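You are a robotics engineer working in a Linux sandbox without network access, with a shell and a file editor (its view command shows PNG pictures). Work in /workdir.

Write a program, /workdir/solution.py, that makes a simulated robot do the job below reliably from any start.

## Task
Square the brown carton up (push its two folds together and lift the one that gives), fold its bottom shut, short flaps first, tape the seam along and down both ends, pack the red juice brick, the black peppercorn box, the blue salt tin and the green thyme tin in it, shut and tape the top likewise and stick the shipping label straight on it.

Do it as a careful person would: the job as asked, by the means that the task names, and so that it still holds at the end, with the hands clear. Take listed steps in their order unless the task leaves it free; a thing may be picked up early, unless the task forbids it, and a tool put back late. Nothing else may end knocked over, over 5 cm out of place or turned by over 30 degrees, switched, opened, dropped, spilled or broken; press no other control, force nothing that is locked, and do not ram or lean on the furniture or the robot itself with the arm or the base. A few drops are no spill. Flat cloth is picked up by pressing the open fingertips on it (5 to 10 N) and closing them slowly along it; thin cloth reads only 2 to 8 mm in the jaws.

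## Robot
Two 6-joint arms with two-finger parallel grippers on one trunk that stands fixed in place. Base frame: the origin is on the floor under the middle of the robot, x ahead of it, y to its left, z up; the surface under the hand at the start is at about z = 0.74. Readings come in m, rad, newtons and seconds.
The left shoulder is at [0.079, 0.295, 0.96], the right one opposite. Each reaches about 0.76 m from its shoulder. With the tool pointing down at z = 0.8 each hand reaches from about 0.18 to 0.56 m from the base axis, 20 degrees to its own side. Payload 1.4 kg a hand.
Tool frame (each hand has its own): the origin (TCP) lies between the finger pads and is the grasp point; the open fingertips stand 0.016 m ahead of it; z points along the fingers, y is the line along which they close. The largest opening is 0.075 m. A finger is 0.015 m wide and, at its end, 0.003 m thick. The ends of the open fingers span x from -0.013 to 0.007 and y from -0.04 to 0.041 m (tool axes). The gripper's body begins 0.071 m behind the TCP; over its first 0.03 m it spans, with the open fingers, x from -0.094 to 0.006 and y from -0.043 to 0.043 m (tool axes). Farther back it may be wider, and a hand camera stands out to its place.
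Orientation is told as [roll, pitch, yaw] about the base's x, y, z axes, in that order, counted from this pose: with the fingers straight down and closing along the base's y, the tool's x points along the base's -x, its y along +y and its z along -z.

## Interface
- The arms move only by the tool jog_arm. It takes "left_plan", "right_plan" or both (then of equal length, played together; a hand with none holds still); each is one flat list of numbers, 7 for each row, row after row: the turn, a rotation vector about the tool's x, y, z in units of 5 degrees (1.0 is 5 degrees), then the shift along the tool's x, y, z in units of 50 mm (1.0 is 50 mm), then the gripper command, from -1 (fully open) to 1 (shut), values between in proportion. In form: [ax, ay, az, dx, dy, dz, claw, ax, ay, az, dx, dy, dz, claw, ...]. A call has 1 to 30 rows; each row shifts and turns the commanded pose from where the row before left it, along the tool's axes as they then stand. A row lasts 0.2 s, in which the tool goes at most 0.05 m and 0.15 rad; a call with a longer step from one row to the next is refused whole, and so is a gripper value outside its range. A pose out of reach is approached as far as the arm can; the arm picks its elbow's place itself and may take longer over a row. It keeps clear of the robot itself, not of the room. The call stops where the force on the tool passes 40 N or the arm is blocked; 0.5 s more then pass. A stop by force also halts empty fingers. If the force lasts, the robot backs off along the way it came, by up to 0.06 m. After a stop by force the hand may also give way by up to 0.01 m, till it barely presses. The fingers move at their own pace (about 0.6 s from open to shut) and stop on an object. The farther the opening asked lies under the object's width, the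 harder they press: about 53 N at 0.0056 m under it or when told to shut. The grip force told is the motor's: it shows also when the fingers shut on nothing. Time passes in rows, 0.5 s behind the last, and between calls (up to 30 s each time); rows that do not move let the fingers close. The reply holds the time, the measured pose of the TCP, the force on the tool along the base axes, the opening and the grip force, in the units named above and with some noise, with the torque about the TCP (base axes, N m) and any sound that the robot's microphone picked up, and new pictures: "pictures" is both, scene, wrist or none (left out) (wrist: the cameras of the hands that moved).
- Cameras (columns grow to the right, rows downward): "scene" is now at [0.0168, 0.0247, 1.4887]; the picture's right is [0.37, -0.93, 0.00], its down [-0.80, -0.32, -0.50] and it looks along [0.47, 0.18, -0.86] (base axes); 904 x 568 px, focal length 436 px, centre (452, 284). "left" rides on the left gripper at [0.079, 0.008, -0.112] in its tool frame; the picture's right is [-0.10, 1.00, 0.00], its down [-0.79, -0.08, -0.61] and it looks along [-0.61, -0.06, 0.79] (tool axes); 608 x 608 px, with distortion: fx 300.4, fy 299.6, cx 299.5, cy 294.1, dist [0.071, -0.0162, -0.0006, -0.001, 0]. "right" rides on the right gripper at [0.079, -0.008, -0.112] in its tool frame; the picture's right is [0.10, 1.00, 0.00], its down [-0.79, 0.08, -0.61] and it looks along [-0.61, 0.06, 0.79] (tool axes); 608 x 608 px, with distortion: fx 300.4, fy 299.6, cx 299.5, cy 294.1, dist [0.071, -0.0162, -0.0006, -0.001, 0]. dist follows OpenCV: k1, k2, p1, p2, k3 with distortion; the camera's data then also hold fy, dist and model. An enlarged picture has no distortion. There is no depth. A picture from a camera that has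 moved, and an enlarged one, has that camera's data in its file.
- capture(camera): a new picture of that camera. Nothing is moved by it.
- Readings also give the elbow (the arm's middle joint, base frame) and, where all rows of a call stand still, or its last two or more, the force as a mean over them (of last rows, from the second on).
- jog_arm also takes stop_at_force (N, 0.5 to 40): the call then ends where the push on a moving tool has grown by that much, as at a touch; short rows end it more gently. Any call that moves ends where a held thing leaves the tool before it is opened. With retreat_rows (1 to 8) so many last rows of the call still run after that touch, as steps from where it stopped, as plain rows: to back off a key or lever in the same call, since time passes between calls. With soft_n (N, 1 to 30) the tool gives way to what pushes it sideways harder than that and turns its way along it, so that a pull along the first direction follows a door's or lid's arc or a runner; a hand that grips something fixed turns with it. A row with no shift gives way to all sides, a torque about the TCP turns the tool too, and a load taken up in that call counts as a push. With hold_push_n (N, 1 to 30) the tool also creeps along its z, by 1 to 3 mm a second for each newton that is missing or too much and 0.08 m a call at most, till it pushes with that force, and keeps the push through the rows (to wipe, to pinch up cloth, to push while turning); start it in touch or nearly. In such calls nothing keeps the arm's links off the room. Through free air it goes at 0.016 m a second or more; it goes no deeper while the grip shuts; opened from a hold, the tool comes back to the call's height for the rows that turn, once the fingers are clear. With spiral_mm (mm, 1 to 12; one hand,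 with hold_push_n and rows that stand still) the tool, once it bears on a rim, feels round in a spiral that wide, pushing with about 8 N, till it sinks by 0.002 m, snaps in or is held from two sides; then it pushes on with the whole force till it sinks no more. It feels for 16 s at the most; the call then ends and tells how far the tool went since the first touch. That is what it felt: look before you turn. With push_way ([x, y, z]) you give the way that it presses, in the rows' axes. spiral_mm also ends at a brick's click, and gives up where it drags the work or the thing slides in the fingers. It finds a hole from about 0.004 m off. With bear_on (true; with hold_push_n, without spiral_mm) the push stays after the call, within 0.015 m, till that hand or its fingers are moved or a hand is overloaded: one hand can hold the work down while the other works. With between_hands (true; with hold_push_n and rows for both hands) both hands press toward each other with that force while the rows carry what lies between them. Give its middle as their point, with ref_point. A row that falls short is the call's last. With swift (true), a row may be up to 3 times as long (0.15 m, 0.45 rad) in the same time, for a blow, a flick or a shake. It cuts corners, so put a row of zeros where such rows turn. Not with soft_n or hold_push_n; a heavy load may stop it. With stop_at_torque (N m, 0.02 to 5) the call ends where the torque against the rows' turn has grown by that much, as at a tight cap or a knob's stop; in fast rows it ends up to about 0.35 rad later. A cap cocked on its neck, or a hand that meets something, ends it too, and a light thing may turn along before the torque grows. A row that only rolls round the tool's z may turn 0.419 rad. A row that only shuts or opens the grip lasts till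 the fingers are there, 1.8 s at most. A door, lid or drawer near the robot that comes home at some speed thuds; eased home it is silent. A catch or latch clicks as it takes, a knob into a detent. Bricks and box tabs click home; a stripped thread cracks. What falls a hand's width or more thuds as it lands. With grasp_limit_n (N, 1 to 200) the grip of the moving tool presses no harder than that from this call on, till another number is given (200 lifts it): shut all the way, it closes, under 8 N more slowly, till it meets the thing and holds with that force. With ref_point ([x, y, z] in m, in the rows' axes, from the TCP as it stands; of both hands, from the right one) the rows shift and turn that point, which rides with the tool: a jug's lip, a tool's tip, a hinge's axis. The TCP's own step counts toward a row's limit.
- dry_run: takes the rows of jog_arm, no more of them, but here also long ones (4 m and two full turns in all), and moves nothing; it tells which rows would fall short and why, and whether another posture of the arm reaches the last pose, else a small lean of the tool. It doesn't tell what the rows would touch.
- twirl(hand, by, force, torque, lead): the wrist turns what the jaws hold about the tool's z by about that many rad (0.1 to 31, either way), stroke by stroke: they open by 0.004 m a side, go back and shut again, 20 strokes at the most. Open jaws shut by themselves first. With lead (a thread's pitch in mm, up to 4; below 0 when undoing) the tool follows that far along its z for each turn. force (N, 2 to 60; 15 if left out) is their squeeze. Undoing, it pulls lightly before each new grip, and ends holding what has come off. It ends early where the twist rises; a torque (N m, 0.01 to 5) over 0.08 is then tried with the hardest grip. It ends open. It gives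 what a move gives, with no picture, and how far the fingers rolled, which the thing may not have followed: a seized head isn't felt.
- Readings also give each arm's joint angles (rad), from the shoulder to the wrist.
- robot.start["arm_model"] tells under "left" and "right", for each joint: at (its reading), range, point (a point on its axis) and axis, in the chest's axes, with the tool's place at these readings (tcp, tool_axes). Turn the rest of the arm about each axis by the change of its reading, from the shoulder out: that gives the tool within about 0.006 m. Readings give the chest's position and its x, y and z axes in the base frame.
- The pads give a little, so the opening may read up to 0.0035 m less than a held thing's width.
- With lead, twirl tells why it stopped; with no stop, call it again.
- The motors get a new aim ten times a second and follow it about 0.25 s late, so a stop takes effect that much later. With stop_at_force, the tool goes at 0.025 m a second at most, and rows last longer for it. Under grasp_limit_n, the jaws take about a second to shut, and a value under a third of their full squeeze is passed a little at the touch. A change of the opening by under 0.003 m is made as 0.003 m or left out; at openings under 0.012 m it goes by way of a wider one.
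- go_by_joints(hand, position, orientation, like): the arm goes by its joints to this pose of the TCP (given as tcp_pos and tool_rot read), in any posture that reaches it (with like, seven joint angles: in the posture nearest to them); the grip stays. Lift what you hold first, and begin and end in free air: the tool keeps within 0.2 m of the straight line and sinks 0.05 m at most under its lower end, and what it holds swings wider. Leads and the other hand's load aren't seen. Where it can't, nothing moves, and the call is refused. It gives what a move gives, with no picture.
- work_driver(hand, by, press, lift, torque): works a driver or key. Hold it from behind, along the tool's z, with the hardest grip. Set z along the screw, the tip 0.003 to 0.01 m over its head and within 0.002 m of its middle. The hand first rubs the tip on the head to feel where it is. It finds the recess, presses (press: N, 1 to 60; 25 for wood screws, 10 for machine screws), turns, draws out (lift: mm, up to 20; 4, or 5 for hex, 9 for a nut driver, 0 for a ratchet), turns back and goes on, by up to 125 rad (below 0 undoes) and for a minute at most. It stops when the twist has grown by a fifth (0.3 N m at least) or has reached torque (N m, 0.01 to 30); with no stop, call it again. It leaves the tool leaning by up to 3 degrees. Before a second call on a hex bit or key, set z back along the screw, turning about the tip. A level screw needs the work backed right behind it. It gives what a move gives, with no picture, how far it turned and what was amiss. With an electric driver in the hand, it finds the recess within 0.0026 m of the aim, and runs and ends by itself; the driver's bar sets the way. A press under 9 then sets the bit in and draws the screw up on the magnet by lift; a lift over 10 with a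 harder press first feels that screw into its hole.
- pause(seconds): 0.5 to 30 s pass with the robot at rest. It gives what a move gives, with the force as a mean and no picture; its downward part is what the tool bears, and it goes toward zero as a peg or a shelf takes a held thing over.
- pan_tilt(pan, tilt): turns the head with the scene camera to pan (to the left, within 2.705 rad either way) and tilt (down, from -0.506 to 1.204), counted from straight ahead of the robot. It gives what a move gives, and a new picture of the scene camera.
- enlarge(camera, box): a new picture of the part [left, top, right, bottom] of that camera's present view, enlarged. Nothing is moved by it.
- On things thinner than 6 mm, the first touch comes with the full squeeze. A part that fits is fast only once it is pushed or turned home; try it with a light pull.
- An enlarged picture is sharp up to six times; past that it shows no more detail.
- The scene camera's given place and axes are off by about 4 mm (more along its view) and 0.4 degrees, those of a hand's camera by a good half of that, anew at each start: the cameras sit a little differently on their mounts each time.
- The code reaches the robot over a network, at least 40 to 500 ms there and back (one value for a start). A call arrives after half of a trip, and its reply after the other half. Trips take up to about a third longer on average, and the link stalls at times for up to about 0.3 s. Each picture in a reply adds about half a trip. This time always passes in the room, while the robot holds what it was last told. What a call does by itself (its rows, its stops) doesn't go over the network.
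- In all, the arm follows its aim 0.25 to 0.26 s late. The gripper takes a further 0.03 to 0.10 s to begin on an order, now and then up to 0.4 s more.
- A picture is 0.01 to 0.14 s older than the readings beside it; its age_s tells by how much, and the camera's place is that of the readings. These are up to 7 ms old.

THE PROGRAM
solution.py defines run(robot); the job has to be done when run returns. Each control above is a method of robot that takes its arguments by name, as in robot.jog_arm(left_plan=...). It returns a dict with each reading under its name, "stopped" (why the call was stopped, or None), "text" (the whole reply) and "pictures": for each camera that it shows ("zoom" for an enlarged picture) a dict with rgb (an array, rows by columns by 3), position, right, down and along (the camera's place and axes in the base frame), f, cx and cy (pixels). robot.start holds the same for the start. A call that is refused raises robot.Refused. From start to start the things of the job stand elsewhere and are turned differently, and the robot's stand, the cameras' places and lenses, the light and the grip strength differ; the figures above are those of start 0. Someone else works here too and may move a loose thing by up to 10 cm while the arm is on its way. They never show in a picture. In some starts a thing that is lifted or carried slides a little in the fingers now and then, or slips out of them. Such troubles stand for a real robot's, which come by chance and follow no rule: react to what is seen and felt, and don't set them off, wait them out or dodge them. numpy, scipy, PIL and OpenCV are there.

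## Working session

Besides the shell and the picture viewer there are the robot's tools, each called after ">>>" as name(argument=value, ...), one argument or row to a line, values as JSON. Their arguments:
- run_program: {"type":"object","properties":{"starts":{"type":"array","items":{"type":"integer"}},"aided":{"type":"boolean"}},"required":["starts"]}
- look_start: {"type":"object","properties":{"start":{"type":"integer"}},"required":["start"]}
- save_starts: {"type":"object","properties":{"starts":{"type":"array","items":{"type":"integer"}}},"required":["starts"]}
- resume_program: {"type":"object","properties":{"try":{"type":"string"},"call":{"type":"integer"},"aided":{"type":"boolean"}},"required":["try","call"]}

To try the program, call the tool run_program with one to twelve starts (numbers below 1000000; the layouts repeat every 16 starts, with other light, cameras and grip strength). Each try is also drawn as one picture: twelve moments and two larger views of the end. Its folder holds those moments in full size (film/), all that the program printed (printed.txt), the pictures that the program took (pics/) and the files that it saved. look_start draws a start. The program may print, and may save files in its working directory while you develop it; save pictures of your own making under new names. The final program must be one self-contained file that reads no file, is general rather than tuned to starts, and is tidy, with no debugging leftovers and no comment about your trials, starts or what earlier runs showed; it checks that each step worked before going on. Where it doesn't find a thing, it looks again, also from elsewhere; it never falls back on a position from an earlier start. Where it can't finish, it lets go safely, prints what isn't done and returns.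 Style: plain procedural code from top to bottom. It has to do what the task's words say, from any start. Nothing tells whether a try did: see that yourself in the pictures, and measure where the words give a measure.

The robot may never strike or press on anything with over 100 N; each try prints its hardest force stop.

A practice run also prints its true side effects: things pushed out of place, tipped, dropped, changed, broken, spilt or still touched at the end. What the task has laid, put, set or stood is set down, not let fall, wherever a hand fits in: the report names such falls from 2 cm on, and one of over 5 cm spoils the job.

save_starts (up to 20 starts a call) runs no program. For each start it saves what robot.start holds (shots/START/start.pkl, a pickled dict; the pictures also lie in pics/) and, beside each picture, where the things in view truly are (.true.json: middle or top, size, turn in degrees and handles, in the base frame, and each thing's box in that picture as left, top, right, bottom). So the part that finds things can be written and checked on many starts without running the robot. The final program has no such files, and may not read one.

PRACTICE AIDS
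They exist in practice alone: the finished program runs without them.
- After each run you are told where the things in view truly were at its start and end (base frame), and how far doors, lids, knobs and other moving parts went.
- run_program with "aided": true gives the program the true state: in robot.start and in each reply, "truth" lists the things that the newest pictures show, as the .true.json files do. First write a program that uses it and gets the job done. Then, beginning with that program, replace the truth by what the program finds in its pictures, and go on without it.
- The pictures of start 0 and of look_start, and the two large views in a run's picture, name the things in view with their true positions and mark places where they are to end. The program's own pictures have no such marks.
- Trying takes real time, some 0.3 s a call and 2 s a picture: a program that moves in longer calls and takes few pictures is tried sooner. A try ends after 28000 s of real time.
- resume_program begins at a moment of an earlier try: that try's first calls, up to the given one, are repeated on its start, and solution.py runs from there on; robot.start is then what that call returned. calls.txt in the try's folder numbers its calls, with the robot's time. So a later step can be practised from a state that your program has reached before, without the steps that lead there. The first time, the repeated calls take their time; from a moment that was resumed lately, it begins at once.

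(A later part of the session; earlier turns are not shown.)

```bash
cd /workdir && cat src/d_square.py src/e_gun.py
```

```text
# ---- measuring the carton; its frame K is in its middle, with x toward the left wall and z toward the top
def carton_state(): return S['K'], S['skew'], S['flaps']
def set_carton(K, skew, flaps):
    S.update(K=K, skew=skew, flaps=np.array(flaps, float)); S['things']['carton'] = panels(*carton_state())
def stages(states):
    """The carton's boards, each with a frame for every one of these states."""
    return [(np.array([b[0] for b in same]), same[0][1]) for same in zip(*[panels(*state) for state in states])]
def resting(K, skew, flaps):
    """The carton's frame, moved up or down till its lowest corner is on the table."""
    return shifted(K, (TABLE - min(at(T, CORNERS * half)[:, 2].min() for T, half in panels(K, skew, flaps))) * Z)
def sheet():
    """The frame of the lying carton's front wall."""
    K = S['K']
    return place(*at(K, V(np.cos(S['skew']), -np.sin(S['skew']), 0) * WIDTH / 2)[:2], heading(K[:3, 2]))
def fit_carton(pic, K, skew, flaps, give_skew, give_flaps, reaches=(48, 32, 16, 8, 5)):
    """The carton's state near this one that best fits the picture, and the share of its outline that does."""
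    def state(x):
        a, T = skew + x[3], slid(K, x)
        if abs(K[2, 1]) > 0.7: T[2, 3] = TABLE + BOARD + np.sin(a) * WIDTH / 2
        return T, a, flaps + x[4:].reshape(2, 4)
    give_skew = 0.5 if S['taped'].any() else give_skew
    spread = np.r_[0.02, 0.02, 10 * D, give_skew * D, np.where(S['taped'][:, None], 0.01, give_flaps * np.ones((2, 4))).ravel() * D]
    fits = [fit_outline([pic], 'brown', lambda x: solids(panels(*state(x))), V(0, 0, 0, s * give_skew * D, *[0] * 8), spread, reaches, part=0.6) for s in (0, -1, 1)[:1 + 2 * (give_skew > 2)]]
    x, share = max(fits, key=lambda f: f[1]); x[4:] *= (spread[4:] > 3.5 * D) | (np.abs(x[4:]) > 6 * D)
    return state(x), share
RIM = np.array([(x, 1, 0, 1, 0, 0) for x in np.linspace(-0.9, 0.9, 20)] + [(x, y, 0, 0, 1, 0) for x in (-1, 1) for y in np.linspace(-0.5, 0.9, 7)])
def rim_shows(pic, boards, k):
    """How well the free rim of one board lies on steps in brightness, where the other boards don't hide it."""
    T, half = boards[k]; P = at(T, RIM[:, :3] * half); uv = pixel(pic, P); normal = unit(pixel(pic, P + 0.001 * RIM[:, 3:] @ T[:3, :3].T) - uv)[:, ::-1] * (1, -1)
    rays = P[:, None] + unit(pic['T'][:3, 3] - P)[:, None] * np.arange(0.005, 0.2, 0.004)[:, None]
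    free = np.min([box_gap(b, rays).min(1) for b in boards[:k] + boards[k + 1:]], 0) > 0.0005
    (_, one, clear), (_, two, _) = [edges(pic, tone(pic, 'bright'), uv, way * normal, 8) for way in (1, -1)]
    return np.mean(free * clear * (np.minimum(np.maximum(one, two) / 0.3, 1) - 0.4))
def short_flaps(pic, K, skew, flaps):
    """The flaps with the upper short ones put right, as these hardly show in the outline: the near one by its rim, and folded ones by the long flaps on them."""
    end = upper_end(K); near = ends(K)[0]; long = flaps[end, [0, 2]].max() / D
    angle = max(V(-56, -50, -44, -4, 0, 4, 40, 46, 52) * D, key=lambda a: rim_shows(pic, panels(K, skew, turned(flaps, end, {near: a})), 4 + 4 * end + near))
    if long < 20 and abs(angle - flaps[end, near]) > 25 * D: flaps = turned(flaps, end, {near: angle})
    return turned(flaps, end, {i: np.interp(long, (4, 8, 30, 45, 90), (48, 62, 82, 87, 90)) * D for i in (1, 3) if flaps[end, i] > 25 * D})
def carton_picture(K, half):
    """A close-up of the carton, with what else looks brown hidden: the floor, the walls, the tape roll and the red brick."""
    pic = close_up(K[:3, 3], half); behind = solids([(S['at']['table'] @ offset(0, -0.2, 0), TOP[1] + 0.2 * Y), S['things']['leaflet'][0]])
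    pic['hidden'] |= 1 - paint(pic, behind) | paint(pic, [body for name in ('gun', 'red juice brick') for body in solids(S['things'].get(name, [])[:1])])
    return pic
def carton_shows(guesses, skew, flaps):
    """Fit the carton's place, its skew and its flaps to a close-up, these within about so many degrees of one of the guesses; gives whether it fits."""
    pic = carton_picture(S['K'], 0.22)
    fits = [fit_carton(pic, *guess, skew, flaps) for guess in guesses]; state, share = fits[np.argmax([f[1] - 0.01 * k for k, f in enumerate(fits)])]
    P('  shares', np.round([f[1] for f in fits], 2))  # dev
    wide = carton_picture(S['K'], 0.4) if share < 0.7 else None
    for K, *shape in guesses if share < 0.7 else []:
        bodies = solids(panels(np.eye(4), *shape))
        K = max((refine([wide], 'brown', bodies, slid(K, x), 0.035) for x in itertools.product(V(0, -0.07, 0.07), V(0, -0.07, 0.07), V(0, -25, 25) * D)), key=lambda f: f[1])[0]
        pic = carton_picture(K, 0.22); state, share = max((state, share), fit_carton(pic, K, *shape, skew, flaps), key=lambda f: f[1])
    for i in (0, 2, 1, 3) * 2:
        K, a, f = state; end = int(K[2, 2] > 0.7)
        if share > 0.74 or S['taped'][end]: break
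        fits = [fit_carton(pic, K, a, turned(f, end, {i: angle * D}), 1, 4, (10, 5)) for angle in range(-60, 91 if i % 2 else 46, 15)]
        state, share = max([(state, share), *[fit for fit in fits if fit[1] > share + 0.02]], key=lambda fit: fit[1] + 0.3 * rim_shows(pic, panels(*fit[0]), 4 + 4 * end + i))
    if share > 0.55: set_carton(*state[:2], short_flaps(pic, *state) if abs(state[0][2, 2]) > 0.7 else state[2])
    report('measured %.2f' % share, pic)  # dev
    return share > 0.55
def measure(skew=1, flaps=1):
    """Look at the carton, also with the head turned if need be, and then at the loose things."""
    park(); guesses = [carton_state()] + S.pop('before', [])
    for turn in (0, 0.35, -0.35):
        if turn: turn_head(heading(S['K'][:3, 3]) + turn, 1.1)
        if carton_shows(guesses, skew + 10 * abs(turn), flaps + 20 * abs(turn)): break
    else: raise Failed('the carton cannot be made out')
    if turn: turn_head(S['pan'])
    watch()
    return True
def let_go():
    """Take the force off the empty hands, open them a little, and draw them back the way that has most room."""
    hands = [hand for hand in HANDS if S['held'][hand] is None]
    for hand in S['adrift']: attempt(settle, hand, joints(hand))
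    for hand in hands: attempt(play, {hand: [joints(hand)]}, 0.1, {hand: max(S['width'][hand], min(opening(hand) + 0.012, 0.075))}, grasp_limit_n=200)
    for hand in hands:
        T = pose(hand)
        if gap(hand, joints(hand), skip=['arm']) > 0.04: continue
        options = ways(lambda back, up: [shifted(T, d * unit(up * Z - back * T[:3, 2])) for d in (0.03, 0.06)], (1, 0.3), (0, 0.5, 1))
        way, rating = pick(hand, np.eye(4), options, 0.005)
        if rating > -100: attempt(go, hand, *way)
    for hand in HANDS:
        if S['taken'][hand]: attempt(put_back, hand)
def attempt(step, *arguments, **named):
    """Do a step; gives what kept it from its end, if anything did."""
    try: step(*arguments, **named)
    except Failed as error:
        P('TROUBLE', error)  # dev
        return str(error)
def persist(step, done, tries=3, strict=False):
    """Do a step till the check after it holds."""
    for _ in range(tries):
        P('STEP', step.__name__, S['n'], round(S['last']['t']))  # dev
        before = carton_state(); trouble = attempt(step); S['before'] = [before]; S.pop('least', None)
        if trouble: let_go()
        good = done(); S.pop('before', None)
        if good and not (trouble and strict): return
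    raise Failed(trouble or 'the check after it failed')
def best(*rated):
    """The ways among these that all can be gone."""
    if min(r[1] for r in rated) < S.pop('least', -0.7): raise Failed('the hands cannot reach that')
    return rated
# ---- squaring the carton up
def sheet_room(C):
    """The room round the flat carton in this frame, which has to stay on the table."""
    return min(clearance([(C @ SHEET[0], SHEET[1])]), inside(at(C, SHEET[0][:3, 3])) - 0.05)
def sheet_path(C, goal):
    """Frames on the flat carton's way to a goal: straight, or with its turn made at a spot that has room for it."""
    a, b = C @ SHEET[0], goal @ SHEET[0]; need = min(sheet_room(C), 0.012) - 0.002
    def path(spot):
        stops = [a, b] if spot is None else [a, frame(a[:3, :3], spot), frame(b[:3, :3], spot), b]
        count = lambda u, v: int(max(norm(u[:3, 3] - v[:3, 3]) / 0.02, norm(logm(u[:3, :3].T @ v[:3, :3])) / 0.1)) + 2
        return [C] + [between(u, v, t) @ inv(SHEET[0]) for u, v in zip(stops, stops[1:]) for t in np.linspace(0, 1, count(u, v))[1:]]
    spots = spread_over(a, V(0.24, 0.24), 0.03); prices = norm(spots - a[:3, 3]) + norm(spots - b[:3, 3])
    spot, rating = search(lambda p: (1 + (sheet_room(T) - need) / 0.01 for T in path(p)[::-1]), [None, *spots], np.r_[0, prices])
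    return path(spot), rating
def dragging_ways(path):
    """For each hand, the best way for its open fingertips to ride on the flat carton through these frames."""
    frames = np.array([path[0], *path, path[-1]]); heights = [0.05] + [0.011] * len(path) + [0.05]; other = None
    spots = [V(x, y, 0) for x in (-0.09, 0, 0.09) for y in (0.065, -0.03, -0.12, -0.21)]; left = lambda p: at(path[len(path) // 2], p)[1]
    for hand in ('right', 'left'):
        spots = sorted(spots, key=left, reverse=hand == 'left'); turn = -heading(frames[len(path) // 2][:3, 0]) / D
        options = ways(lambda p, lean, toward: [tool(lean, turn + toward, 180, *p[:2], z) for z in heights], spots[:6], (0, 14), (40,) if hand == 'right' else (-40,))
        W, rating = pick(hand, frames, options, 0.015, width=0.05, touch=['table'], skip=['carton'] + ['arm'] * (other is None), other=other)
        other = ik(hand, W[::2])[0]
        yield W, rating
def drag(path):
    """Drag the flat carton along this path under both hands' fingertips, as far as they can follow it."""
    count, rating = search(lambda n: (r for _, r in dragging_ways(path[:n])), range(len(path), 1, -1), np.linspace(0, 1, len(path) - 1))
    riders = {hand: W for hand, (W, rating) in zip(('right', 'left'), best(*dragging_ways(path[:count])))}
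    for hand, W in riders.items(): travel(hand, W[0], 0.05)
    for hand, W in riders.items(): servo(hand, shifted(W[1], 0.012 * Z))
    play({hand: bear(hand, W[1], -6 * Z) for hand, W in riders.items()}, 0.05)
    play({hand: bear(hand, W[2:-1], -6 * Z + 2.5 * unit(np.diff(W[1:-1, :3, 3], axis=0) + 1e-6)) for hand, W in riders.items()}, 0.05)
    loc(path[count - 1], 'dragged')  # dev
    play({hand: bear(hand, W[-2:]) for hand, W in riders.items()}, 0.08)
    set_carton(lying(path[count - 1], S['skew']), S['skew'], S['flaps'])
def pinch(half, side, slant, along, flip):
    """A pose in a flap's frame with the jaws near its corner, slanted from along the hinge toward the hinge."""
    z = V(-side * np.cos(slant * D), -np.sin(slant * D), 0)
    return frame(axes(z, np.cross(z, Z) * flip), V(side * (half - 0.018 - along), FLAP / 2 - 0.018, 0) + 0.012 * z)
def feel_flap(hand):
    if not 0.001 < opening(hand) < 0.006: raise Failed('the flap is not in the hand')
def grab_flap(hand): jaws(hand, 0); feel_flap(hand)
def turned(flaps, end, angles):
    flaps = flaps.copy()
    for i, a in angles.items(): flaps[end, i] = a
    return flaps
def raised(C, skew, angle=88):
    """The lying carton's state with these degrees of skew, and the back bottom flap raised by so many."""
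    return lying(C, skew * D), skew * D, turned(S['flaps'], 0, {2: -angle * D})
def back_flap(*state): return panels(*raised(*state))[6][0]
def flap_edge(angle): return V(0.003 - HEIGHT / 2 - FLAP * np.cos(angle * D), -0.2, 0.006 + FLAP * np.sin(angle * D))
def from_below(R, p): return frame(R, p + np.sign(R[2, 1]) * R[:, 1] * 0.02)
def opening_ways(C):
    """The right hand's way under the back flap and over with it, and the left hand's onto the back wall, onto the front flap, and to the left fold."""
    flaps = [back_flap(np.eye(4), *state) for state in ((2, 42), (2, 65), (2,), (30,), (60,), (85,), (105,), (120,), (135,), (88, 45))]
    def way(flip, toward, slant, lean):
        R = aim_axes(lean * D, toward * D, (toward + 90 * flip) * D); grip = pinch(0, -1, slant, 0.032, flip) @ offset(0, 0, -0.002)
        return [from_below(R, p) for p in (V(-0.145, -0.2, 0.04), V(-0.145, -0.2, 0), flap_edge(42))] + [F @ grip for F in flaps] + [flaps[-1] @ grip @ offset(0, 0, -0.045)]
    W, rating = pick('right', C, ways(way, (1, -1), (0, 12, -12, 24), (90, 78, 102, 66, 114, 126), (48, 54)), 0.015, width=0.04, touch=['table'], skip=['arm', 'carton']); Q = ik('right', W)[0]
    yield W, rating
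    presses = ways(lambda y, lean, toward, camera: [tool(lean, toward, camera, -0.015, y, z) for z in (0.05, 0.011)], (-0.1, -0.085, -0.07), (12, 20, 26), (-60, -30, -90), (180, 135, -135, 90, -90))
    yield pick('left', C, presses, 0.02, width=0.04, touch=['table'], skip=['carton'], other=[*Q[:4], ik('right', shifted(W[2], C[:3, :3] @ V(0.02, 0.005, 0.02)))[0]])
    pins = ways(lambda x, y, lean, toward, camera: [tool(lean, toward, camera, x, y, 0.004) @ offset(0, 0, -back) for back in (0.09, 0, 0, 0, 0, 0, 0, 0.09)], (-0.098, -0.108), (-0.07, -0.064), (48, 54, 42), (0, -12, -24, 12), (90, -90))
    yield pick('left', C, pins, 0.008, width=0, touch=['table', 'carton'], other=Q[5:10], carton=stages([raised(C, skew) for skew in (2, 2, 15, 30, 45, 75, 102, 58)]))
    stops = ways(lambda lean, toward, camera, x: [tool(lean, toward, camera, x, 0.114 + y, z) for y, z in ((0.03, 0.07), (0, 0), (0.05, 0.08))], (45, 50, 40), (-90, -75, -60, -45), (-90, -120, 180), (-0.03, 0, -0.06))
    yield pick('left', C, stops, 0.008, width=0, touch=['table', 'carton'], other=Q[7:10], carton=stages([raised(C, skew) for skew in (58, 102, 102)]))
def opening_rating(C):
    yield min(sheet_room(C), inside(at(C, [(-0.14, -0.2, 0), (-0.11, -0.07, 0), (-0.06, 0.115, 0)]))) / 0.015
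    yield from (clearance(panels(*raised(C, skew))) / 0.015 for skew in (135, 90))
    yield from (r for _, r in opening_ways(C))
def opening_spots():
    """The frames that the flat carton may be opened in, and their prices."""
    C = sheet(); spots = [C] + [place(*p) for p in itertools.product(np.arange(0.42, 0.57, 0.02), np.arange(-0.13, 0.13, 0.025), np.arange(-32, 33, 8) * D)]
    return spots, np.array([0] + [0.3 + 0.5 * norm((T - C)[:3, 3]) + 0.1 * norm(T[:3, 0] - C[:3, 0]) + 2 * abs(T[0, 3] - 0.485) for T in spots[1:]])
def flap_is_up(): return S['flaps'][0, 2] < -30 * D
def place_sheet():
    """Bring the lying carton to where both hands can work on it."""
    goal, rating = make_room(opening_rating, *opening_spots())
    P('  opening spot', np.round(goal[:2, 3], 3), round(heading(goal[:3, 0]) / D), round(rating, 2))  # dev
    for moves in range(4):
        if min(opening_rating(sheet())) > min(rating, 0.8) - 0.3 - 0.2 * moves: return
        if S['skew'] > 12 * D or flap_is_up(): move_carton(lying(goal, S['skew']), 0)
        else: drag(sheet_path(sheet(), goal)[0])
        measure()
def raise_flap(C, above, low, grip, up, down):
    """Hold the flat carton down, lift the back flap by its edge, and pinch it; gives the frame in which the carton then lies."""
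    travel('left', up, 0.04); servo('left', shifted(down, 0.012 * Z)); push('left', down, -14 * Z); anchor = tip('left')
    def slip(): return (tip('left') - anchor) * V(1, 1, 0)
    def spot(*p): return from_below(low[:3, :3], at(C, *p) + slip())
    travel('right', above, 0.04); servo('right', shifted(low, 0.012 * Z)); push('right', low, -3 * Z, 0.04); floor = tip('right')[2] - low[2, 3]
    go('right', shifted(low, 0.012 * Z))
    for x in (-0.14, -0.13, -0.12):
        servo('right', spot(x, -0.2, floor + 0.003), speed=0.03, limit=5)
        loc(C, 'slide %.4f' % floor)  # dev
    flat = S['flaps'][0, 2] > -6 * D; push('right', pose('right'), 3.5 * flat * C[:3, 0] - 1.5 * Z)
    error = (C[:3, :3].T @ (tip('right') - spot(flap_edge(0))[:3, 3]) + V(0.003, 0, 0.003)) * V(flat, 0, 1)
    loc(C, 'edge'); P('  error', np.round(error, 4))  # dev
    for angle in (8, 18, 30, 42, 30):
        servo('right', spot(flap_edge(angle) + error + min(angle, 18) * 0.0002 * X), limit=10)
        loc(C, 'flap')  # dev
    moved = slip() + C[:3, 0] * error[0]; servo('right', shifted(grip, moved), limit=6); grab_flap('right')
    C = shifted(C, moved); set_carton(*raised(C, 2, 42)); lift_off('left', shifted(down, slip()))
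    return C
def lead(C, grip, skew, force, way):
    """Take the pinched back wall to this skew with this force, and with more of it along this way while it lags."""
    T = back_flap(C, skew) @ grip; A = C[:3, :3]
    for more in (0, 2, 4, 6, 8):
        push('right', T, A @ (force + more * way), 0.08); feel_flap('right')
        loc(C, 'lead %d %d' % (skew, more))  # dev
        if dot(T[:3, 3] - tip('right'), A @ along_arc(skew)) < 0.01: return
    raise Failed('the walls do not give')
def along_arc(skew): return V(0, np.sin(skew * D), np.cos(skew * D))
def lift_wall(C, grip, skew, near, pin):
    """Pin the front flap on the table, and lift the back wall, so that the walls part; gives the frame in which the carton then lies."""
    travel('left', near, 0); go('left', shifted(pin, 0.012 * Z)); servo('left', shifted(pin, 0.008 * Z), limit=5); push('left', pin, -16 * Z); anchor = tip('left')
    loc(C, 'pinned')  # dev
    for angle in [a for a in (15, 30, 45, 60, 75, 90, 102) if a > skew]:
        play({'left': bear('left', pin, -16 * Z - 4 * np.sin(angle * D) * C[:3, 1]), 'right': bear('right', back_flap(C, angle - 8) @ grip, 4 * C[:3, :3] @ along_arc(angle))}, 0.08)
        lead(shifted(C, (tip('left') - anchor) * V(1, 1, 0)), grip, angle, 5 * along_arc(angle), along_arc(angle))
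    moved = (tip('left') - anchor) * V(1, 1, 0); C = shifted(C, moved); pin = shifted(pin, moved)
    play({'left': bear('left', [pin] * 3, -14 * Z), 'right': bear('right', [back_flap(C, angle) @ grip for angle in (88, 73, 58)])}, 0.08); set_carton(*raised(C, 58))
    loc(C, 'back')  # dev
    push('left', pin, 0 * Z); go('left', shifted(pin, 0.01 * Z), shifted(near, moved))
    return C
def push_folds(C, grip, above, stop, away):
    """Push the upper fold toward the lower one, against the left hand, and press it on over so far that the walls spring back to square."""
    A = C[:3, :3]; travel('left', above, 0); servo('left', shifted(stop, 0.015 * Z)); push('left', stop, A @ V(0, -1, -5)); C = shifted(C, 0.006 * A[:, 1])
    for angle, force in ((72, 4), (88, 6), (102, 8)):
        way = unit(0.085 * Y - (back_flap(np.eye(4), angle) @ grip)[:3, 3] * V(0, 1, 1)); push('left', stop, A @ V(0, -0.5 * force, -5)); lead(C, grip, angle, force * way, way)
    play({'left': bear('left', stop, -A[:, 1]), 'right': bear('right', back_flap(C, 106) @ grip, A @ V(0, 2.2, -12))}, 0.08); go('left', shifted(stop, A @ V(0, 0.015, 0.015)), away)
    set_carton(*raised(C, 106)); park('left')
    for angle in (116, 126): lead(C, grip, angle, V(0, 1, -9), -Z)
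    attempt(lead, C, grip, 133, V(0, 1, -9), -Z); feel_flap('right'); call('pause', seconds=25)
    play({'right': bear('right', [back_flap(C, angle) @ grip for angle in (126, 109, 92)], np.outer((-5, -3, -2), Z))}, 0.08)
    push('right', [back_flap(C, 90, angle) @ grip for angle in (66, 45)], -2 * Z); jaws('right', 0.03); go('right', back_flap(C, 90, 45) @ grip @ offset(0, 0, -0.045))
    set_carton(*raised(C, 92, 45))
def open_carton():
    """Pinch the back flap and turn it upright; lift the back wall by it, and push the two folds together."""
    place_sheet(); C = start = sheet(); skew = S['skew'] / D; W, presses, pins, stops = [way for way, _ in best(*opening_ways(C))]; grip = inv(back_flap(C, 2, 42)) @ W[3]
    if flap_is_up():
        T = back_flap(C, skew, 42) @ grip; pinch_flap('right', T @ offset(0, 0, -0.045), T, 0.055)
    else: C = raise_flap(C, *W[:2], W[3], *presses); travel('left', shifted(pins[0], 0.1 * C[:3, 1] + 0.05 * Z), 0)
    loc(C, 'pinched')  # dev
    for angle in (58, 74, 88):
        T = back_flap(C, skew, angle) @ grip; push('right', T, -6 * Z, point=at(inv(T), at(C, 0, -0.2 + WIDTH * (1 - np.cos(skew * D)), 0)))
        loc(C, 'turn')  # dev
    feel_flap('right'); C = shifted(C, (tip('right') - T[:3, 3]) * V(1, 1, 0)); set_carton(*raised(C, skew))
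    if skew < 50: C = lift_wall(C, grip, skew, *(C @ inv(start) @ pins[:2]))
    push_folds(C, grip, *(C @ inv(start) @ stops))
def squared():
    """Whether the carton is about square, whichever state a try has left it in."""
    guesses = [raised(sheet(), *state) for state in ((90, 45), (55, 45), (25, 45), (2, 45), (2, 20), (2, 0))]; set_carton(*min(guesses, key=lambda guess: abs(guess[1] - S['skew']))); S['before'] = guesses
    return measure(10, some_flaps(0, [2], 10)) and 81 * D < S['skew'] < 103 * D
def some_flaps(end, which, degrees): return turned(np.ones((2, 4)), end, {i: degrees if i in which else 3 for i in range(4)})
def square_up():
    measure(); persist(open_carton, squared, 4)
# ---- taking things, and the tape gun; its frame has x from the handle toward the roller, and z up where it lies
ROLLER, WEIGHT = V(0.1415, -0.0505, 0), V(0.02, -0.005, 0)
GUN_BALLS = np.array([(*(V(0.0345, 0.0075) + 0.027 * level(a * D)[:2]), 0, 0.035) for a in range(0, 360, 60)] + [(*ROLLER[:2], z, 0.013) for z in (-0.018, 0, 0.018)]
                     + [(0.128, -0.028, z, 0.007) for z in (-0.02, 0, 0.02)] + [(0.1, -0.025, -0.022, 0.012)] + [(x, -0.017, 0, 0.018) for x in (-0.14, -0.11, -0.08, -0.05)])
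def take(hand, name, grip, width, size, force):
    """Bring the open hand over a thing, make sure with its camera that the thing is there, and grip it where it is so thick."""
    travel(hand, shifted(S['at'][name] @ grip, 0.08 * Z), width)
    if not check(name, [look(hand)], 0.012, 0.35): raise Failed('the %s is not where it was' % name)
    T = S['at'][name] @ grip; servo(hand, shifted(T, 0.04 * Z)); go(hand, T, speed=0.06); servo(hand, T, limit=5)
    if tip(hand)[2] - T[2, 3] > 0.006: raise Failed('the hand does not get down on the %s' % name)
    jaws(hand, 0, grasp_limit_n=force)
    if abs(opening(hand) - size) > 0.007: raise Failed('the %s is not in the hand' % name)
    S['taken'][hand] = name, S['at'].pop(name), T; del S['things'][name]
    return T
def release(hand, width):
    S['load'][hand] = S['held'][hand] = S['taken'][hand] = None; jaws(hand, width, grasp_limit_n=200)
def put_back(hand):
    """Set what the hand holds down where it was taken; if it has slipped out, it will have to be searched for."""
    name, G, T = S['taken'][hand]; width = opening(hand)
    if width > 0.008: travel(hand, shifted(T, 0.08 * Z), speed=0.15); go(hand, shifted(T, 0.015 * Z)); servo(hand, shifted(T, 0.004 * Z), limit=5); S['load'][hand] = None; go(hand, T, speed=0.05)
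    release(hand, min(width + 0.024, 0.075)); set_thing(name, G)
    if width > 0.008: go(hand, shifted(T, 0.08 * Z))
# The hand's poses in the gun's frame; in the first, which is for taping, the camera is on the roller's side.
GRIPS = [tool(lean, 0, camera, x, -0.017, 0) @ offset(0, 0, 0.018) for lean, camera, x in ((15, 0, -0.05), (15, 180, -0.06), (0, 180, -0.068), (28, 180, -0.055))]
def gun_reach(grip, *frames):
    options = ways(lambda: [shifted(grip, z * Z) for z in (0.08, 0)])
    return min(pick('right', G, options, 0.015, width=0.045, touch=['table'], skip=['gun', 'arm'])[1] for G in frames)
def take_gun(grip):
    S['grip'] = grip; T = take('right', 'gun', grip, 0.055, 0.021, 200)
    carry('right', inv(grip), GUN_BALLS); S['load']['right'] = 3.8 * Z, at(inv(grip), WEIGHT)
    go('right', shifted(T, 0.08 * Z))
    gun('lifted')  # dev
def move_gun(G):
    """Lay the gun into this frame."""
    def carry_gun():
        take_gun(search(lambda grip: [gun_reach(grip, S['at']['gun'], G)], GRIPS, np.arange(4) * 0.02)[0])
        S['taken']['right'] = 'gun', G, G @ S['grip']; put_back('right')
    def there():
        park(); locate('gun')
        return norm((S['at']['gun'] - G)[:3, 3]) < 0.02 and norm((S['at']['gun'] - G)[:3, 0]) < 0.15
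    if not np.allclose(G, S['at']['gun']): persist(carry_gun, there)
def gun_spot(ratings, otherwise):
    """The best frame for the gun that leaves the work these ratings; one from which it can't be taken for taping is rated otherwise."""
    now = S['at']['gun']
    def rate(G):
        set_thing('gun', G); yield 1 if G is now else clearance(S['things']['gun'], 'gun') / 0.015
        yield max(gun_reach(GRIPS[0], G), otherwise)
        yield max(gun_reach(grip, now, G) for grip in GRIPS)
        yield max(gun_reach(grip, S['home']['gun'], G) for grip in GRIPS)
        yield from ratings()
    points = spread_over(S['at']['table'] @ offset(0, -0.15, 0.029), V(0.305, 0.28), 0.025)
    spots = [frame(rz(turn * D + heading(p - BASE['right'])), p) @ offset(*-WEIGHT) for p in points if norm(p - BASE['right']) < 0.62 for turn in range(-110, 111, 15)]
    G, rating = search(rate, [now] + spots, [0] + [0.25 - 0.5 * min(norm(at(T, GUN_BALLS[:, :3]) - V(0.43, -0.05, TABLE)).min(), 0.4) for T in spots]); set_thing('gun', now)
    P('  gun spot', np.round(G[:2, 3], 3), round(heading(G[:3, 0]) / D), round(rating, 2), 'ready', round(gun_reach(GRIPS[0], G), 1))  # dev
    return G
def clear_gun():
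    """Lay the gun where it is out of the way while the carton is opened."""
    things = dict(S['things']); del S['things']['gun']; goal, rating, in_the_way = plan_room(opening_rating, *opening_spots())
    for name in in_the_way: del S['things'][name]
    P('  opening', np.round(goal[:2, 3], 3), round(heading(goal[:3, 0]) / D), round(rating, 2), in_the_way)  # dev
    def ratings():
        yield from (r + 1 - rating for r in opening_rating(goal))
        yield sheet_path(sheet(), goal)[1]
    G = gun_spot(ratings, 0.6); S['things'] = things; move_gun(G)
def gun(tag):  # dev
    g=truth().get('red tape gun');G=pose('right')@inv(S['grip']);E=inv(G)
    P('   gun',tag,'off',(np.round(at(E,g['centre'])*1e3),round(g['yaw']-heading(G[:3,0])/D),g['tilt']) if g else None,'F',np.round(felt('right',at(inv(S['grip']),ROLLER)),1),'o',opening('right'))
```

```bash
cd /workdir && cat src/f_fold.py
```

```text
# ---- carrying the carton by a flap
def upper_end(K): return int(K[2, 2] > 0)
def carton_path(K, goal):
    """The carton's frames on its way between two places, lifted only if it is to be tipped, and a rating of the room that it has."""
    shape = S['skew'], S['flaps']
    tipped = norm(K[2, :3] - goal[2, :3]) > 0.5; swung = [shifted(goal, sway * goal[:3, 1]) for sway in (-0.04, 0.04) if tipped and abs(goal[2, 2]) > 0.7]
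    path = [K] + [shifted(resting(between(K, goal, t), *shape), (0.02 if tipped else 0.002) * Z) for t in np.linspace(0, 1, 7)] + [goal]
    return path, min([clearance(panels(T, *shape)) for T in path[2::2] + swung] + [inside(at(goal, CORNERS * V(0.065, 0.04, 0.03)))]) / 0.02
def landing(goal):
    """This frame for the carton, or one beside it that is wholly on the table if the carton is tipped on its way there."""
    tipped = norm(S['K'][2, :3] - goal[2, :3]) > 0.5
    return shifted(goal, tipped * max(0.005 - inside(at(goal, CORNERS * V(LENGTH, WIDTH, HEIGHT) / 2)), 0) * S['at']['table'][:3, 0])
def carry_ways(goal, end):
    """The best pinch of each hand on each flap of one end, for the carton's way to this frame."""
    K = S['K']; skew, flaps = S['skew'], S['flaps']; goal = landing(goal); boards = panels(np.eye(4), skew, flaps); path, room = carton_path(K, goal)
    frames = np.array([K] + path + [goal]); moving = stages([(T, skew, flaps) for T in frames])
    for k in range(4 + 4 * end, 8 + 4 * end):
        F, half = boards[k]
        def way(*how):
            T = pinch(half[0], *how); back = shifted(T, -0.05 * T[:3, 2])
            return F @ np.array([back] + [T] * len(path) + [back])
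        options = ways(way, (1, -1), (45, 60, 30, 75, 15, 90, 0, 105, -15), (0, 0.025, 0.05), (1, -1))
        for hand in HANDS:
            poses, rating = pick(hand, frames, options, 0.012, width=0.03, skip=['arm'], carton=moving[:k] + moving[k + 1:])
            yield poses, min(room, rating) - 0.1 * (flaps[end, k % 4] > -20 * D) - 0.3 * (flaps[end, k % 4] > 15 * D) - 5 * (flaps[end, k % 4] > 56 * D), hand
def move_carton(goal, end):
    """Pinch a flap of one end, and carry the carton to this frame."""
    (near, grip, *way, down, off), _, hand = best(max(carry_ways(goal, end), key=lambda w: w[1]))[0]
    P('  move', hand, np.round(goal[:3, 3], 3), round(heading(goal[:3, 0]) / D), round(_, 2))  # dev
    pinch_flap(hand, near, grip); go(hand, *way); feel_flap(hand); go(hand, down, speed=0.05); servo(hand, down, limit=5); jaws(hand, 0.03)
    loc(np.eye(4), 'down')  # dev
    set_carton(landing(goal), S['skew'], S['flaps']); go(hand, off, speed=0.06)
def bring(goal, slack=1):
    """Bring the standing carton into this frame, unless it is there within so many times the usual."""
    def there(k=1): return S['K'][2, 2] * goal[2, 2] > 0.7 and norm((S['K'] - goal)[:3, 3]) < 0.02 * k and norm((S['K'] - goal)[:3, 0]) < 7 * D * k
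    if not there(slack): persist(lambda: move_carton(goal, upper_end(goal)), lambda: measure(4, 6) and there(), 4)
def work(step, done, strict=False):
    """Do a step on the standing carton, which is first brought back to its spot if it has drifted far, or if a try has failed."""
    tries = iter(((2, 0), (0.6, -0.7), (1, -0.7), (1, -0.7)))
    def placed_step():
        slack, least = next(tries); attempt(bring, S['spot'], slack); S['least'] = least; step()
    persist(placed_step, done, 4, strict)
def standing(x, y, turn, end):
    """The frame of the carton standing with this end up."""
    return resting(frame(rz(turn) @ rx(np.pi * (1 - end)), V(x, y, 1)), S['skew'], S['flaps'])
# ---- folding the flaps of the upper end
def hinge(K, i, way=1):
    """The frame at the middle of an upper flap's hinge: z up, and x inward, or outward for the other way."""
    T, half = panels(K, S['skew'])[i]
    return frame(rz(heading(-way * T[:3, 2])), T[:3, 3] + half[1] * Z)
def on_flap(angle, pitch, roll, camera, side, r, width):
    """The pose, in a hinge's frame, in which the outer finger's pad bears on the flap at this angle; the fingers lean inward by pitch, along the hinge by roll."""
    R = ry(-pitch * D) @ rx(roll * D) @ aim_axes(0, 0, camera * D)
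    return frame(R, r * V(np.sin(angle), 0, np.cos(angle)) + BOARD / 2 * V(-np.cos(angle), 0, np.sin(angle)) + side * Y + np.sign(R[0, 1]) * R[:, 1] * width / 2)
def sweep(hand, K, i, states, width, r, pitches, rolls, sides, other=None, away=V(-0.04, 0, 0.07), sense=1, room=0.008):
    """The best way for this hand's outer pad to follow an upper flap through these states of the flaps, and its rating."""
    angles = np.array([sense * f[upper_end(K), i] for f in states]); angles[0] -= 9 * D
    def way(pitch, roll, side, camera):
        T = [on_flap(a, p, roll, camera, side, r, width) for a, p in zip(angles, np.interp(angles, angles[[0, -1]], pitch))]
        return [shifted(T[0], V(-0.03, 0, 0.015))] + T + [shifted(T[-1], away)]
    moving = stages([(K, S['skew'], f) for f in [states[0], *states, states[-1]]])
    return pick(hand, hinge(K, i, sense), ways(way, pitches, rolls, sides, (90, -90)), room, width=width, touch=['carton'], tips=12, skip=['arm'] * (other is None), carton=moving,
                other=None if other is None else ik(OTHER[hand], other)[0])
def sides(K, flaps): return sorted(flaps, key=lambda i: -hinge(K, i)[1, 3])
def states(flaps, end, which, *rows): return [turned(flaps, end, dict(zip(which, np.array(row) * D))) for row in rows]
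def follow(K, jobs, steps, hold=None, sense=1):
    """Let each hand lead its flap through these states, harder while it lags; a job is the flap, the way, the jaws' opening and the force."""
    end = upper_end(K)
    for k, f in enumerate(steps):
        inward = {hand: hinge(K, i, sense)[:3, :3] @ V(np.cos(f[end, i]), 0, -sense * np.sin(f[end, i])) for hand, (i, *_) in jobs.items()}; more = dict.fromkeys(jobs, 0)
        for _ in range(4):
            aims = {}
            for hand, (i, W, width, force) in jobs.items():
                F = inward[hand] * (min(force, 1 + 2 * k) + more[hand]); aims[hand] = bear(hand, W[k + 1], F, -np.sign(W[k + 1][:3, 1] @ inward[hand]) * Y * width / 2)
                if hold is not None: aims[OTHER[hand]] = bear(OTHER[hand], hold, -F * V(1, 1, 0) - 7 * Z)
            play(aims, 0.07)
            loc(K, 'fold')  # dev
            lags = {hand: dot(W[k + 1][:3, 3] - tip(hand), inward[hand]) for hand, (_, W, *_) in jobs.items()}
            if max(lags.values()) < 0.012: break
            more = {hand: more[hand] + 3 * (lags[hand] > 0.012) for hand in jobs}
        if max(lags.values()) > 0.02: raise Failed('a flap is stuck')
def long_flaps(end, degrees): return some_flaps(end, (0, 2), degrees)
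def ends(K): return sorted((1, 3), key=lambda i: hinge(K, i)[0, 3])
ROLLS = (0, 15, -15, 30, -30, 45, -45)
# How a pinched short flap goes on under the outer finger from half shut: its angle, the fingers' pitch and their opening.
PRESSES = [[(angle, -54 + (last + 54) * part, width) for angle, part, width in ((64, 0.33, 0.018), (76, 0.67, 0.028), (88, 1, 0.035))] for last in (0, -15, -30)]
def crease_way(hand, K, flaps, i, other=None):
    """The best way for this hand to pinch an upper flap and turn it halfway in, and then to press a short flap down or to leave a long one."""
    end = upper_end(K); short = i % 2; first = [(a, -a, 0) for a in np.linspace(min(flaps[end, i] / D, 45), 54 if short else 58, 5 + 3 * (flaps[end, i] < -20 * D))]
    endings = PRESSES if short else [[(last, -last, 0)] for last in (74, 70, 66, 62)]
    def clear_of(T): return shifted(T, 0.042 * unit(unit(T[:3, 3] * V(1, 0, 1)) - T[:3, 2] / 2))
    def way(roll, side, camera, k):
        T = [on_flap(angle * D, pitch, roll, camera, side, 0.056, width) for angle, pitch, width in first + endings[k]]
        return [clear_of(T[0])] + T + [shifted(T[-1], V(-0.02, 0, 0.075)) if short else clear_of(T[-1])]
    moving = stages([(K, S['skew'], turned(flaps, end, {i: angle * D})) for angle, *_ in [first[0], *first, *endings[0], [42 if short else 66]]])
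    rolls, sides = (ROLLS + (60, -60), (0, 0.02, -0.02, 0.04, -0.04)) if short else ((70, -70, 65, -65, 60, -60, 50, -50, 40, -40), (0.088, -0.088, 0.078, -0.078))
    poses, prices, which = ways(way, rolls, sides, (90, -90), range(len(endings))); options = poses, prices + (not short) * 0.0012 * (np.arange(len(poses)) % 4), which
    return pick(hand, hinge(K, i), options, 0.012, width=0.035 if short else 0.01, touch=['carton'], tips=12, skip=['arm'] * (other is None), other=other, carton=moving)
def pinch_flap(hand, near, grip, width=0.04): travel(hand, near, width); go(hand, grip, speed=0.06); servo(hand, grip, limit=4); grab_flap(hand)
def turn_flap(hand, i, way, lever):
    """Turn a pinched upper flap along this way, pressing the carton on the table so far inward of the hinge."""
    for T in way:
        point = at(inv(T), at(hinge(S['K'], i), lever, 0, 0)); force = min(7, 0.16 / np.abs(give(hand, ik(hand, T)[0], Z, point)).max())
        if attempt(push, hand, T, -force * Z, point=point): push(hand, T, -0.6 * force * Z, point=point)
        feel_flap(hand)
        loc(S['K'], 'turn')  # dev
def press_down(hand, T, forces, **kw):
    """Press the fingertips down to this pose, harder while they stay above it."""
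    for force in forces:
        push(hand, T, -force * Z, **kw)
        loc(S['K'], 'press')  # dev
        if tip(hand)[2] - T[2, 3] < 0.007: return
def set_flaps(angles): set_carton(S['K'], S['skew'], turned(S['flaps'], upper_end(S['K']), {i: a * D for i, a in angles.items()}))
def crease(i):
    """Fold a short upper flap in with one hand, and let it spring back to about half shut."""
    way, _, hand = best(max([(*crease_way(hand, S['K'], S['flaps'], i), hand) for hand in HANDS], key=lambda w: w[1]))[0]
    pinch_flap(hand, *way[:2]); turn_flap(hand, i, way[2:-4], 0.04)
    for T, (_, _, width) in zip(way[-4:-1], PRESSES[0]): press_down(hand, T, (5, 8, 11), widths={hand: width})
    play({hand: bear(hand, way[-2:-5:-1])}, 0.08); go(hand, way[-1]); set_flaps({i: 45})
def pressing_way(K, i, r, steps, L):
    """The right hand's way over a long flap, onto it at r from its hinge, down with it and off it, through five states of the flaps and clear of these poses of the left hand."""
    angle = steps[0][upper_end(K), i]; on, flat = r * V(np.sin(angle), 0, np.cos(angle)) + 0.002 * Z, V(r, 0, 0.002)
    def way(side, lean, toward, camera): return [tool(lean, toward, camera, p + side * Y) for p in (on + 0.035 * Z, on, flat, flat, V(r - 0.02, 0, 0.07))]
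    options = ways(way, (0, 0.025, -0.025, 0.05, -0.05), (8, 18, 28), range(0, 360, 45), (0, 90, 180, -90))
    return pick('right', hinge(K, i), options, 0.012, width=0, touch=['carton'], other=ik('left', L)[0], carton=stages([(K, S['skew'], f) for f in steps]))
def long_flap_ways(K, flaps, i, other=None):
    """The left hand's way to turn a long flap halfway in, and the right hand's ways to press it flat and, before that, to hold the opposite one down if it is folded."""
    end = upper_end(K); k = (i + 2) % 4; now, opposite = flaps[end, [i, k]] / D
    L, rating = crease_way('left', K, turned(flaps, end, {k: 80 * D} if opposite > 20 else {}), i, other); yield L, rating
    last = np.arccos(unit(at(inv(hinge(K, i)), L[-2][:3, 3]) * V(1, 0, 1))[2]) / D
    yield pressing_way(K, i, 0.056, states(flaps, end, [i], [last], [last], [90], [90], [44]), L[-2:])
    if opposite > 20: yield pressing_way(K, k, 0.046, states(flaps, end, (i, k), (now, opposite), (now, opposite), (now, 90), (last, 90), (last, 60)), L[1:-1:2])
def press_on(R, force):
    travel('right', R[0], 0); servo('right', between(R[0], R[1], 0.6)); push('right', R[1], -force * Z)
def press_off(R): play({'right': bear('right', R[[1, -1]], np.outer((-2, 0), Z))}, 0.06)
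def fold_long_flap(i, L, R, opposite=None, leave=None):
    """Turn a long flap halfway in with the left hand; let the right hand leave the flaps that it holds, and press this one flat."""
    lever = 0.02 if S['flaps'][upper_end(S['K']), i] < -20 * D else 0.05; pinch_flap('left', *L[:2])
    if opposite is not None: press_on(opposite, 1); push('right', between(*opposite[1:3], 0.6), -5 * Z); press_down('right', opposite[2], (9, 12))
    turn_flap('left', i, L[2:-2], lever); set_flaps({i: 58})
    if leave is not None: go('right', leave)
    turn_flap('left', i, L[-2:-1], lever); set_flaps({i: 66})
    if opposite is not None: press_off(opposite)
    press_on(R, 6)
    loc(S['K'], 'both')  # dev
    push('left', L[-2], 0 * Z); jaws('left', 0.014); go('left', L[-1]); press_down('right', R[2], (13, 17, 21)); press_off(R); set_flaps({i: 44, 1: 87, 3: 87})
def locking_ways(K, flaps):
    """The right hand's way down with the far short flap, the left hand's with the near one, and the ways with the left long flap."""
    end = upper_end(K); near, far = ends(K); long = sides(K, (0, 2))[0]; a, b = flaps[end, [near, far]] / D
    steps = states(flaps, end, (near, far), (a, b), (65, b + 3), (80, b + 10), (92, 68), (92, 82), (92, 92))
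    way = np.sign(hinge(K, far)[:3, 1] @ hinge(K, long)[:3, 0]); later = states(steps[-1], end, [long], [20], [40], [60])
    R, rating = sweep('right', K, far, steps + later, 0.075, 0.067, [(p, 0) for p in (0, -15)], -way * V(20, 25, 15), way * V(0.034, 0.028), away=0.1 * Z, room=0.004); yield R, rating, steps
    yield sweep('left', K, near, steps, 0.03, 0.05, [(p, p) for p in (45, 55, 35)], ROLLS, way * V(0.012, 0.022), R[4:7])
    yield from long_flap_ways(K, steps[-1], long, ik('right', R[-2:])[0])
def lock_short_flaps():
    """Hold both short flaps down with the right hand's open fingers, and fold the left long flap over them."""
    K = S['K']; near, far = ends(K); (R, _, steps), (L, _), (turn, _), (press, _) = best(*locking_ways(K, S['flaps']))
    travel('right', R[0], 0.075); travel('left', L[0], 0.03); servo('right', R[1])
    follow(K, {'left': (near, L, 0.03, 5), 'right': (far, R, 0.075, 3)}, steps)
    push('right', R[-2], -4 * Z); go('left', L[-1]); set_carton(K, S['skew'], steps[-1])
    loc(K, 'held')  # dev
    fold_long_flap(sides(K, (0, 2))[0], turn, press, leave=R[-1])
def folded(i, least=30):
    end = upper_end(S['K'])
    return measure(3, some_flaps(end, [i], 12)) and S['flaps'][end, i] > least * D
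def shut_long_flaps():
    """Fold each long flap that still stands too steep to be caught for taping."""
    for i in sides(S['K'], (0, 2)):
        if S['flaps'][upper_end(S['K']), i] < 36 * D: work(lambda: fold_long_flap(i, *[way for way, _ in best(*long_flap_ways(S['K'], S['flaps'], i))]), lambda: folded(i, 36))
def shut_end():
    """Fold the upper end shut, short flaps first."""
    end = upper_end(S['K']); left = sides(S['K'], (0, 2))[0]
    for i in ends(S['K']): work(lambda: crease(i), lambda: folded(i))
    mark('creased%d' % end)  # dev
    work(lock_short_flaps, lambda: folded(left) and S['flaps'][end, [1, 3]].min() > 75 * D)
    mark('locked%d' % end)  # dev
    shut_long_flaps()
# ---- turning the carton over
def clasp(side, way, along):
    """A pose in the carton's frame with the open fingertips on a long wall; the fingers slant a little toward a heading in that wall."""
    z = V(np.cos(way * D), 0, np.sin(way * D)) * np.sin(14 * D) - side * np.cos(14 * D) * Y
    return frame(axes(z, side * Y), V(along, side * (WIDTH / 2 + BOARD + 0.001), 0.01))
def tipping_ways(spot):
    """The carton's way to this place, and on over its far end; and each hand's best clasp for that."""
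    K = S['K']; ahead = np.sign(K[0, 0]); square = frame(rz(heading(spot[:3, 0]) - heading(ahead * K[:3, 0])) @ K[:3, :3], V(*spot[:2, 3], K[2, 3]))
    path, room = carton_path(square, resting(square @ frame(ry(-ahead * 90 * D), 0 * Z), S['skew'], S['flaps'])); yield path[-1], room
    for hand, side in zip(HANDS, np.sign(K[1, 1]) * V(1, -1)):
        def way(toward):
            T = clasp(side, toward, -0.03 * ahead); back = shifted(T, side * 0.03 * Y); W = [G @ T for G in path]
            return [frame(W[0][:3, :3], at(K, p[:3, 3])) for p in (back, T)] + W + [path[-1] @ back]
        yield pick(hand, np.eye(4), ways(way, range(0, 360, 10)), 0.012, width=0.04, skip=['arm', 'carton'])
def tip_over():
    """Take the carton between both hands by its long walls, and lay it on its far end."""
    places = list(itertools.product(np.arange(0.37, 0.52, 0.03), (0, 0.02, -0.02), V(0, 3, -3, 6, -6) * D))
    spot, rating = make_room(lambda T: (r for _, r in tipping_ways(T)), [place(*p) for p in places], [norm(V(x - 0.43, y)) + abs(t) / 2 for x, y, t in places])
    (goal, _), (L, _), (R, _) = best(*tipping_ways(spot))
    P('  tip', np.round(spot[:2, 3], 3), rating)  # dev
    def hold(k, force, speed=0.08):
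        F = force * unit((L[k] - R[k])[:3, 3]); play({'left': bear('left', L[k], -F), 'right': bear('right', R[k], F)}, speed)
        loc(np.eye(4), k)  # dev
    travel('left', L[0], 0.04); travel('right', R[0], 0.04)
    for hand, W in zip(HANDS, (L, R)): servo(hand, between(W[0], W[1], 0.5))
    hold(1, 5, 0.03); hold(2, 6, 0.04); hold(2, 9)
    if abs(norm(tip('left') - tip('right')) - WIDTH - 2 * BOARD) > 0.015: raise Failed('the carton is not between the hands')
    for k in range(3, len(L) - 1): hold(k, 9)
    hold(-2, 0, 0.03); play({'left': bear('left', L[-1]), 'right': bear('right', R[-1])}, 0.06)
    set_carton(goal, S['skew'], S['flaps'])
```

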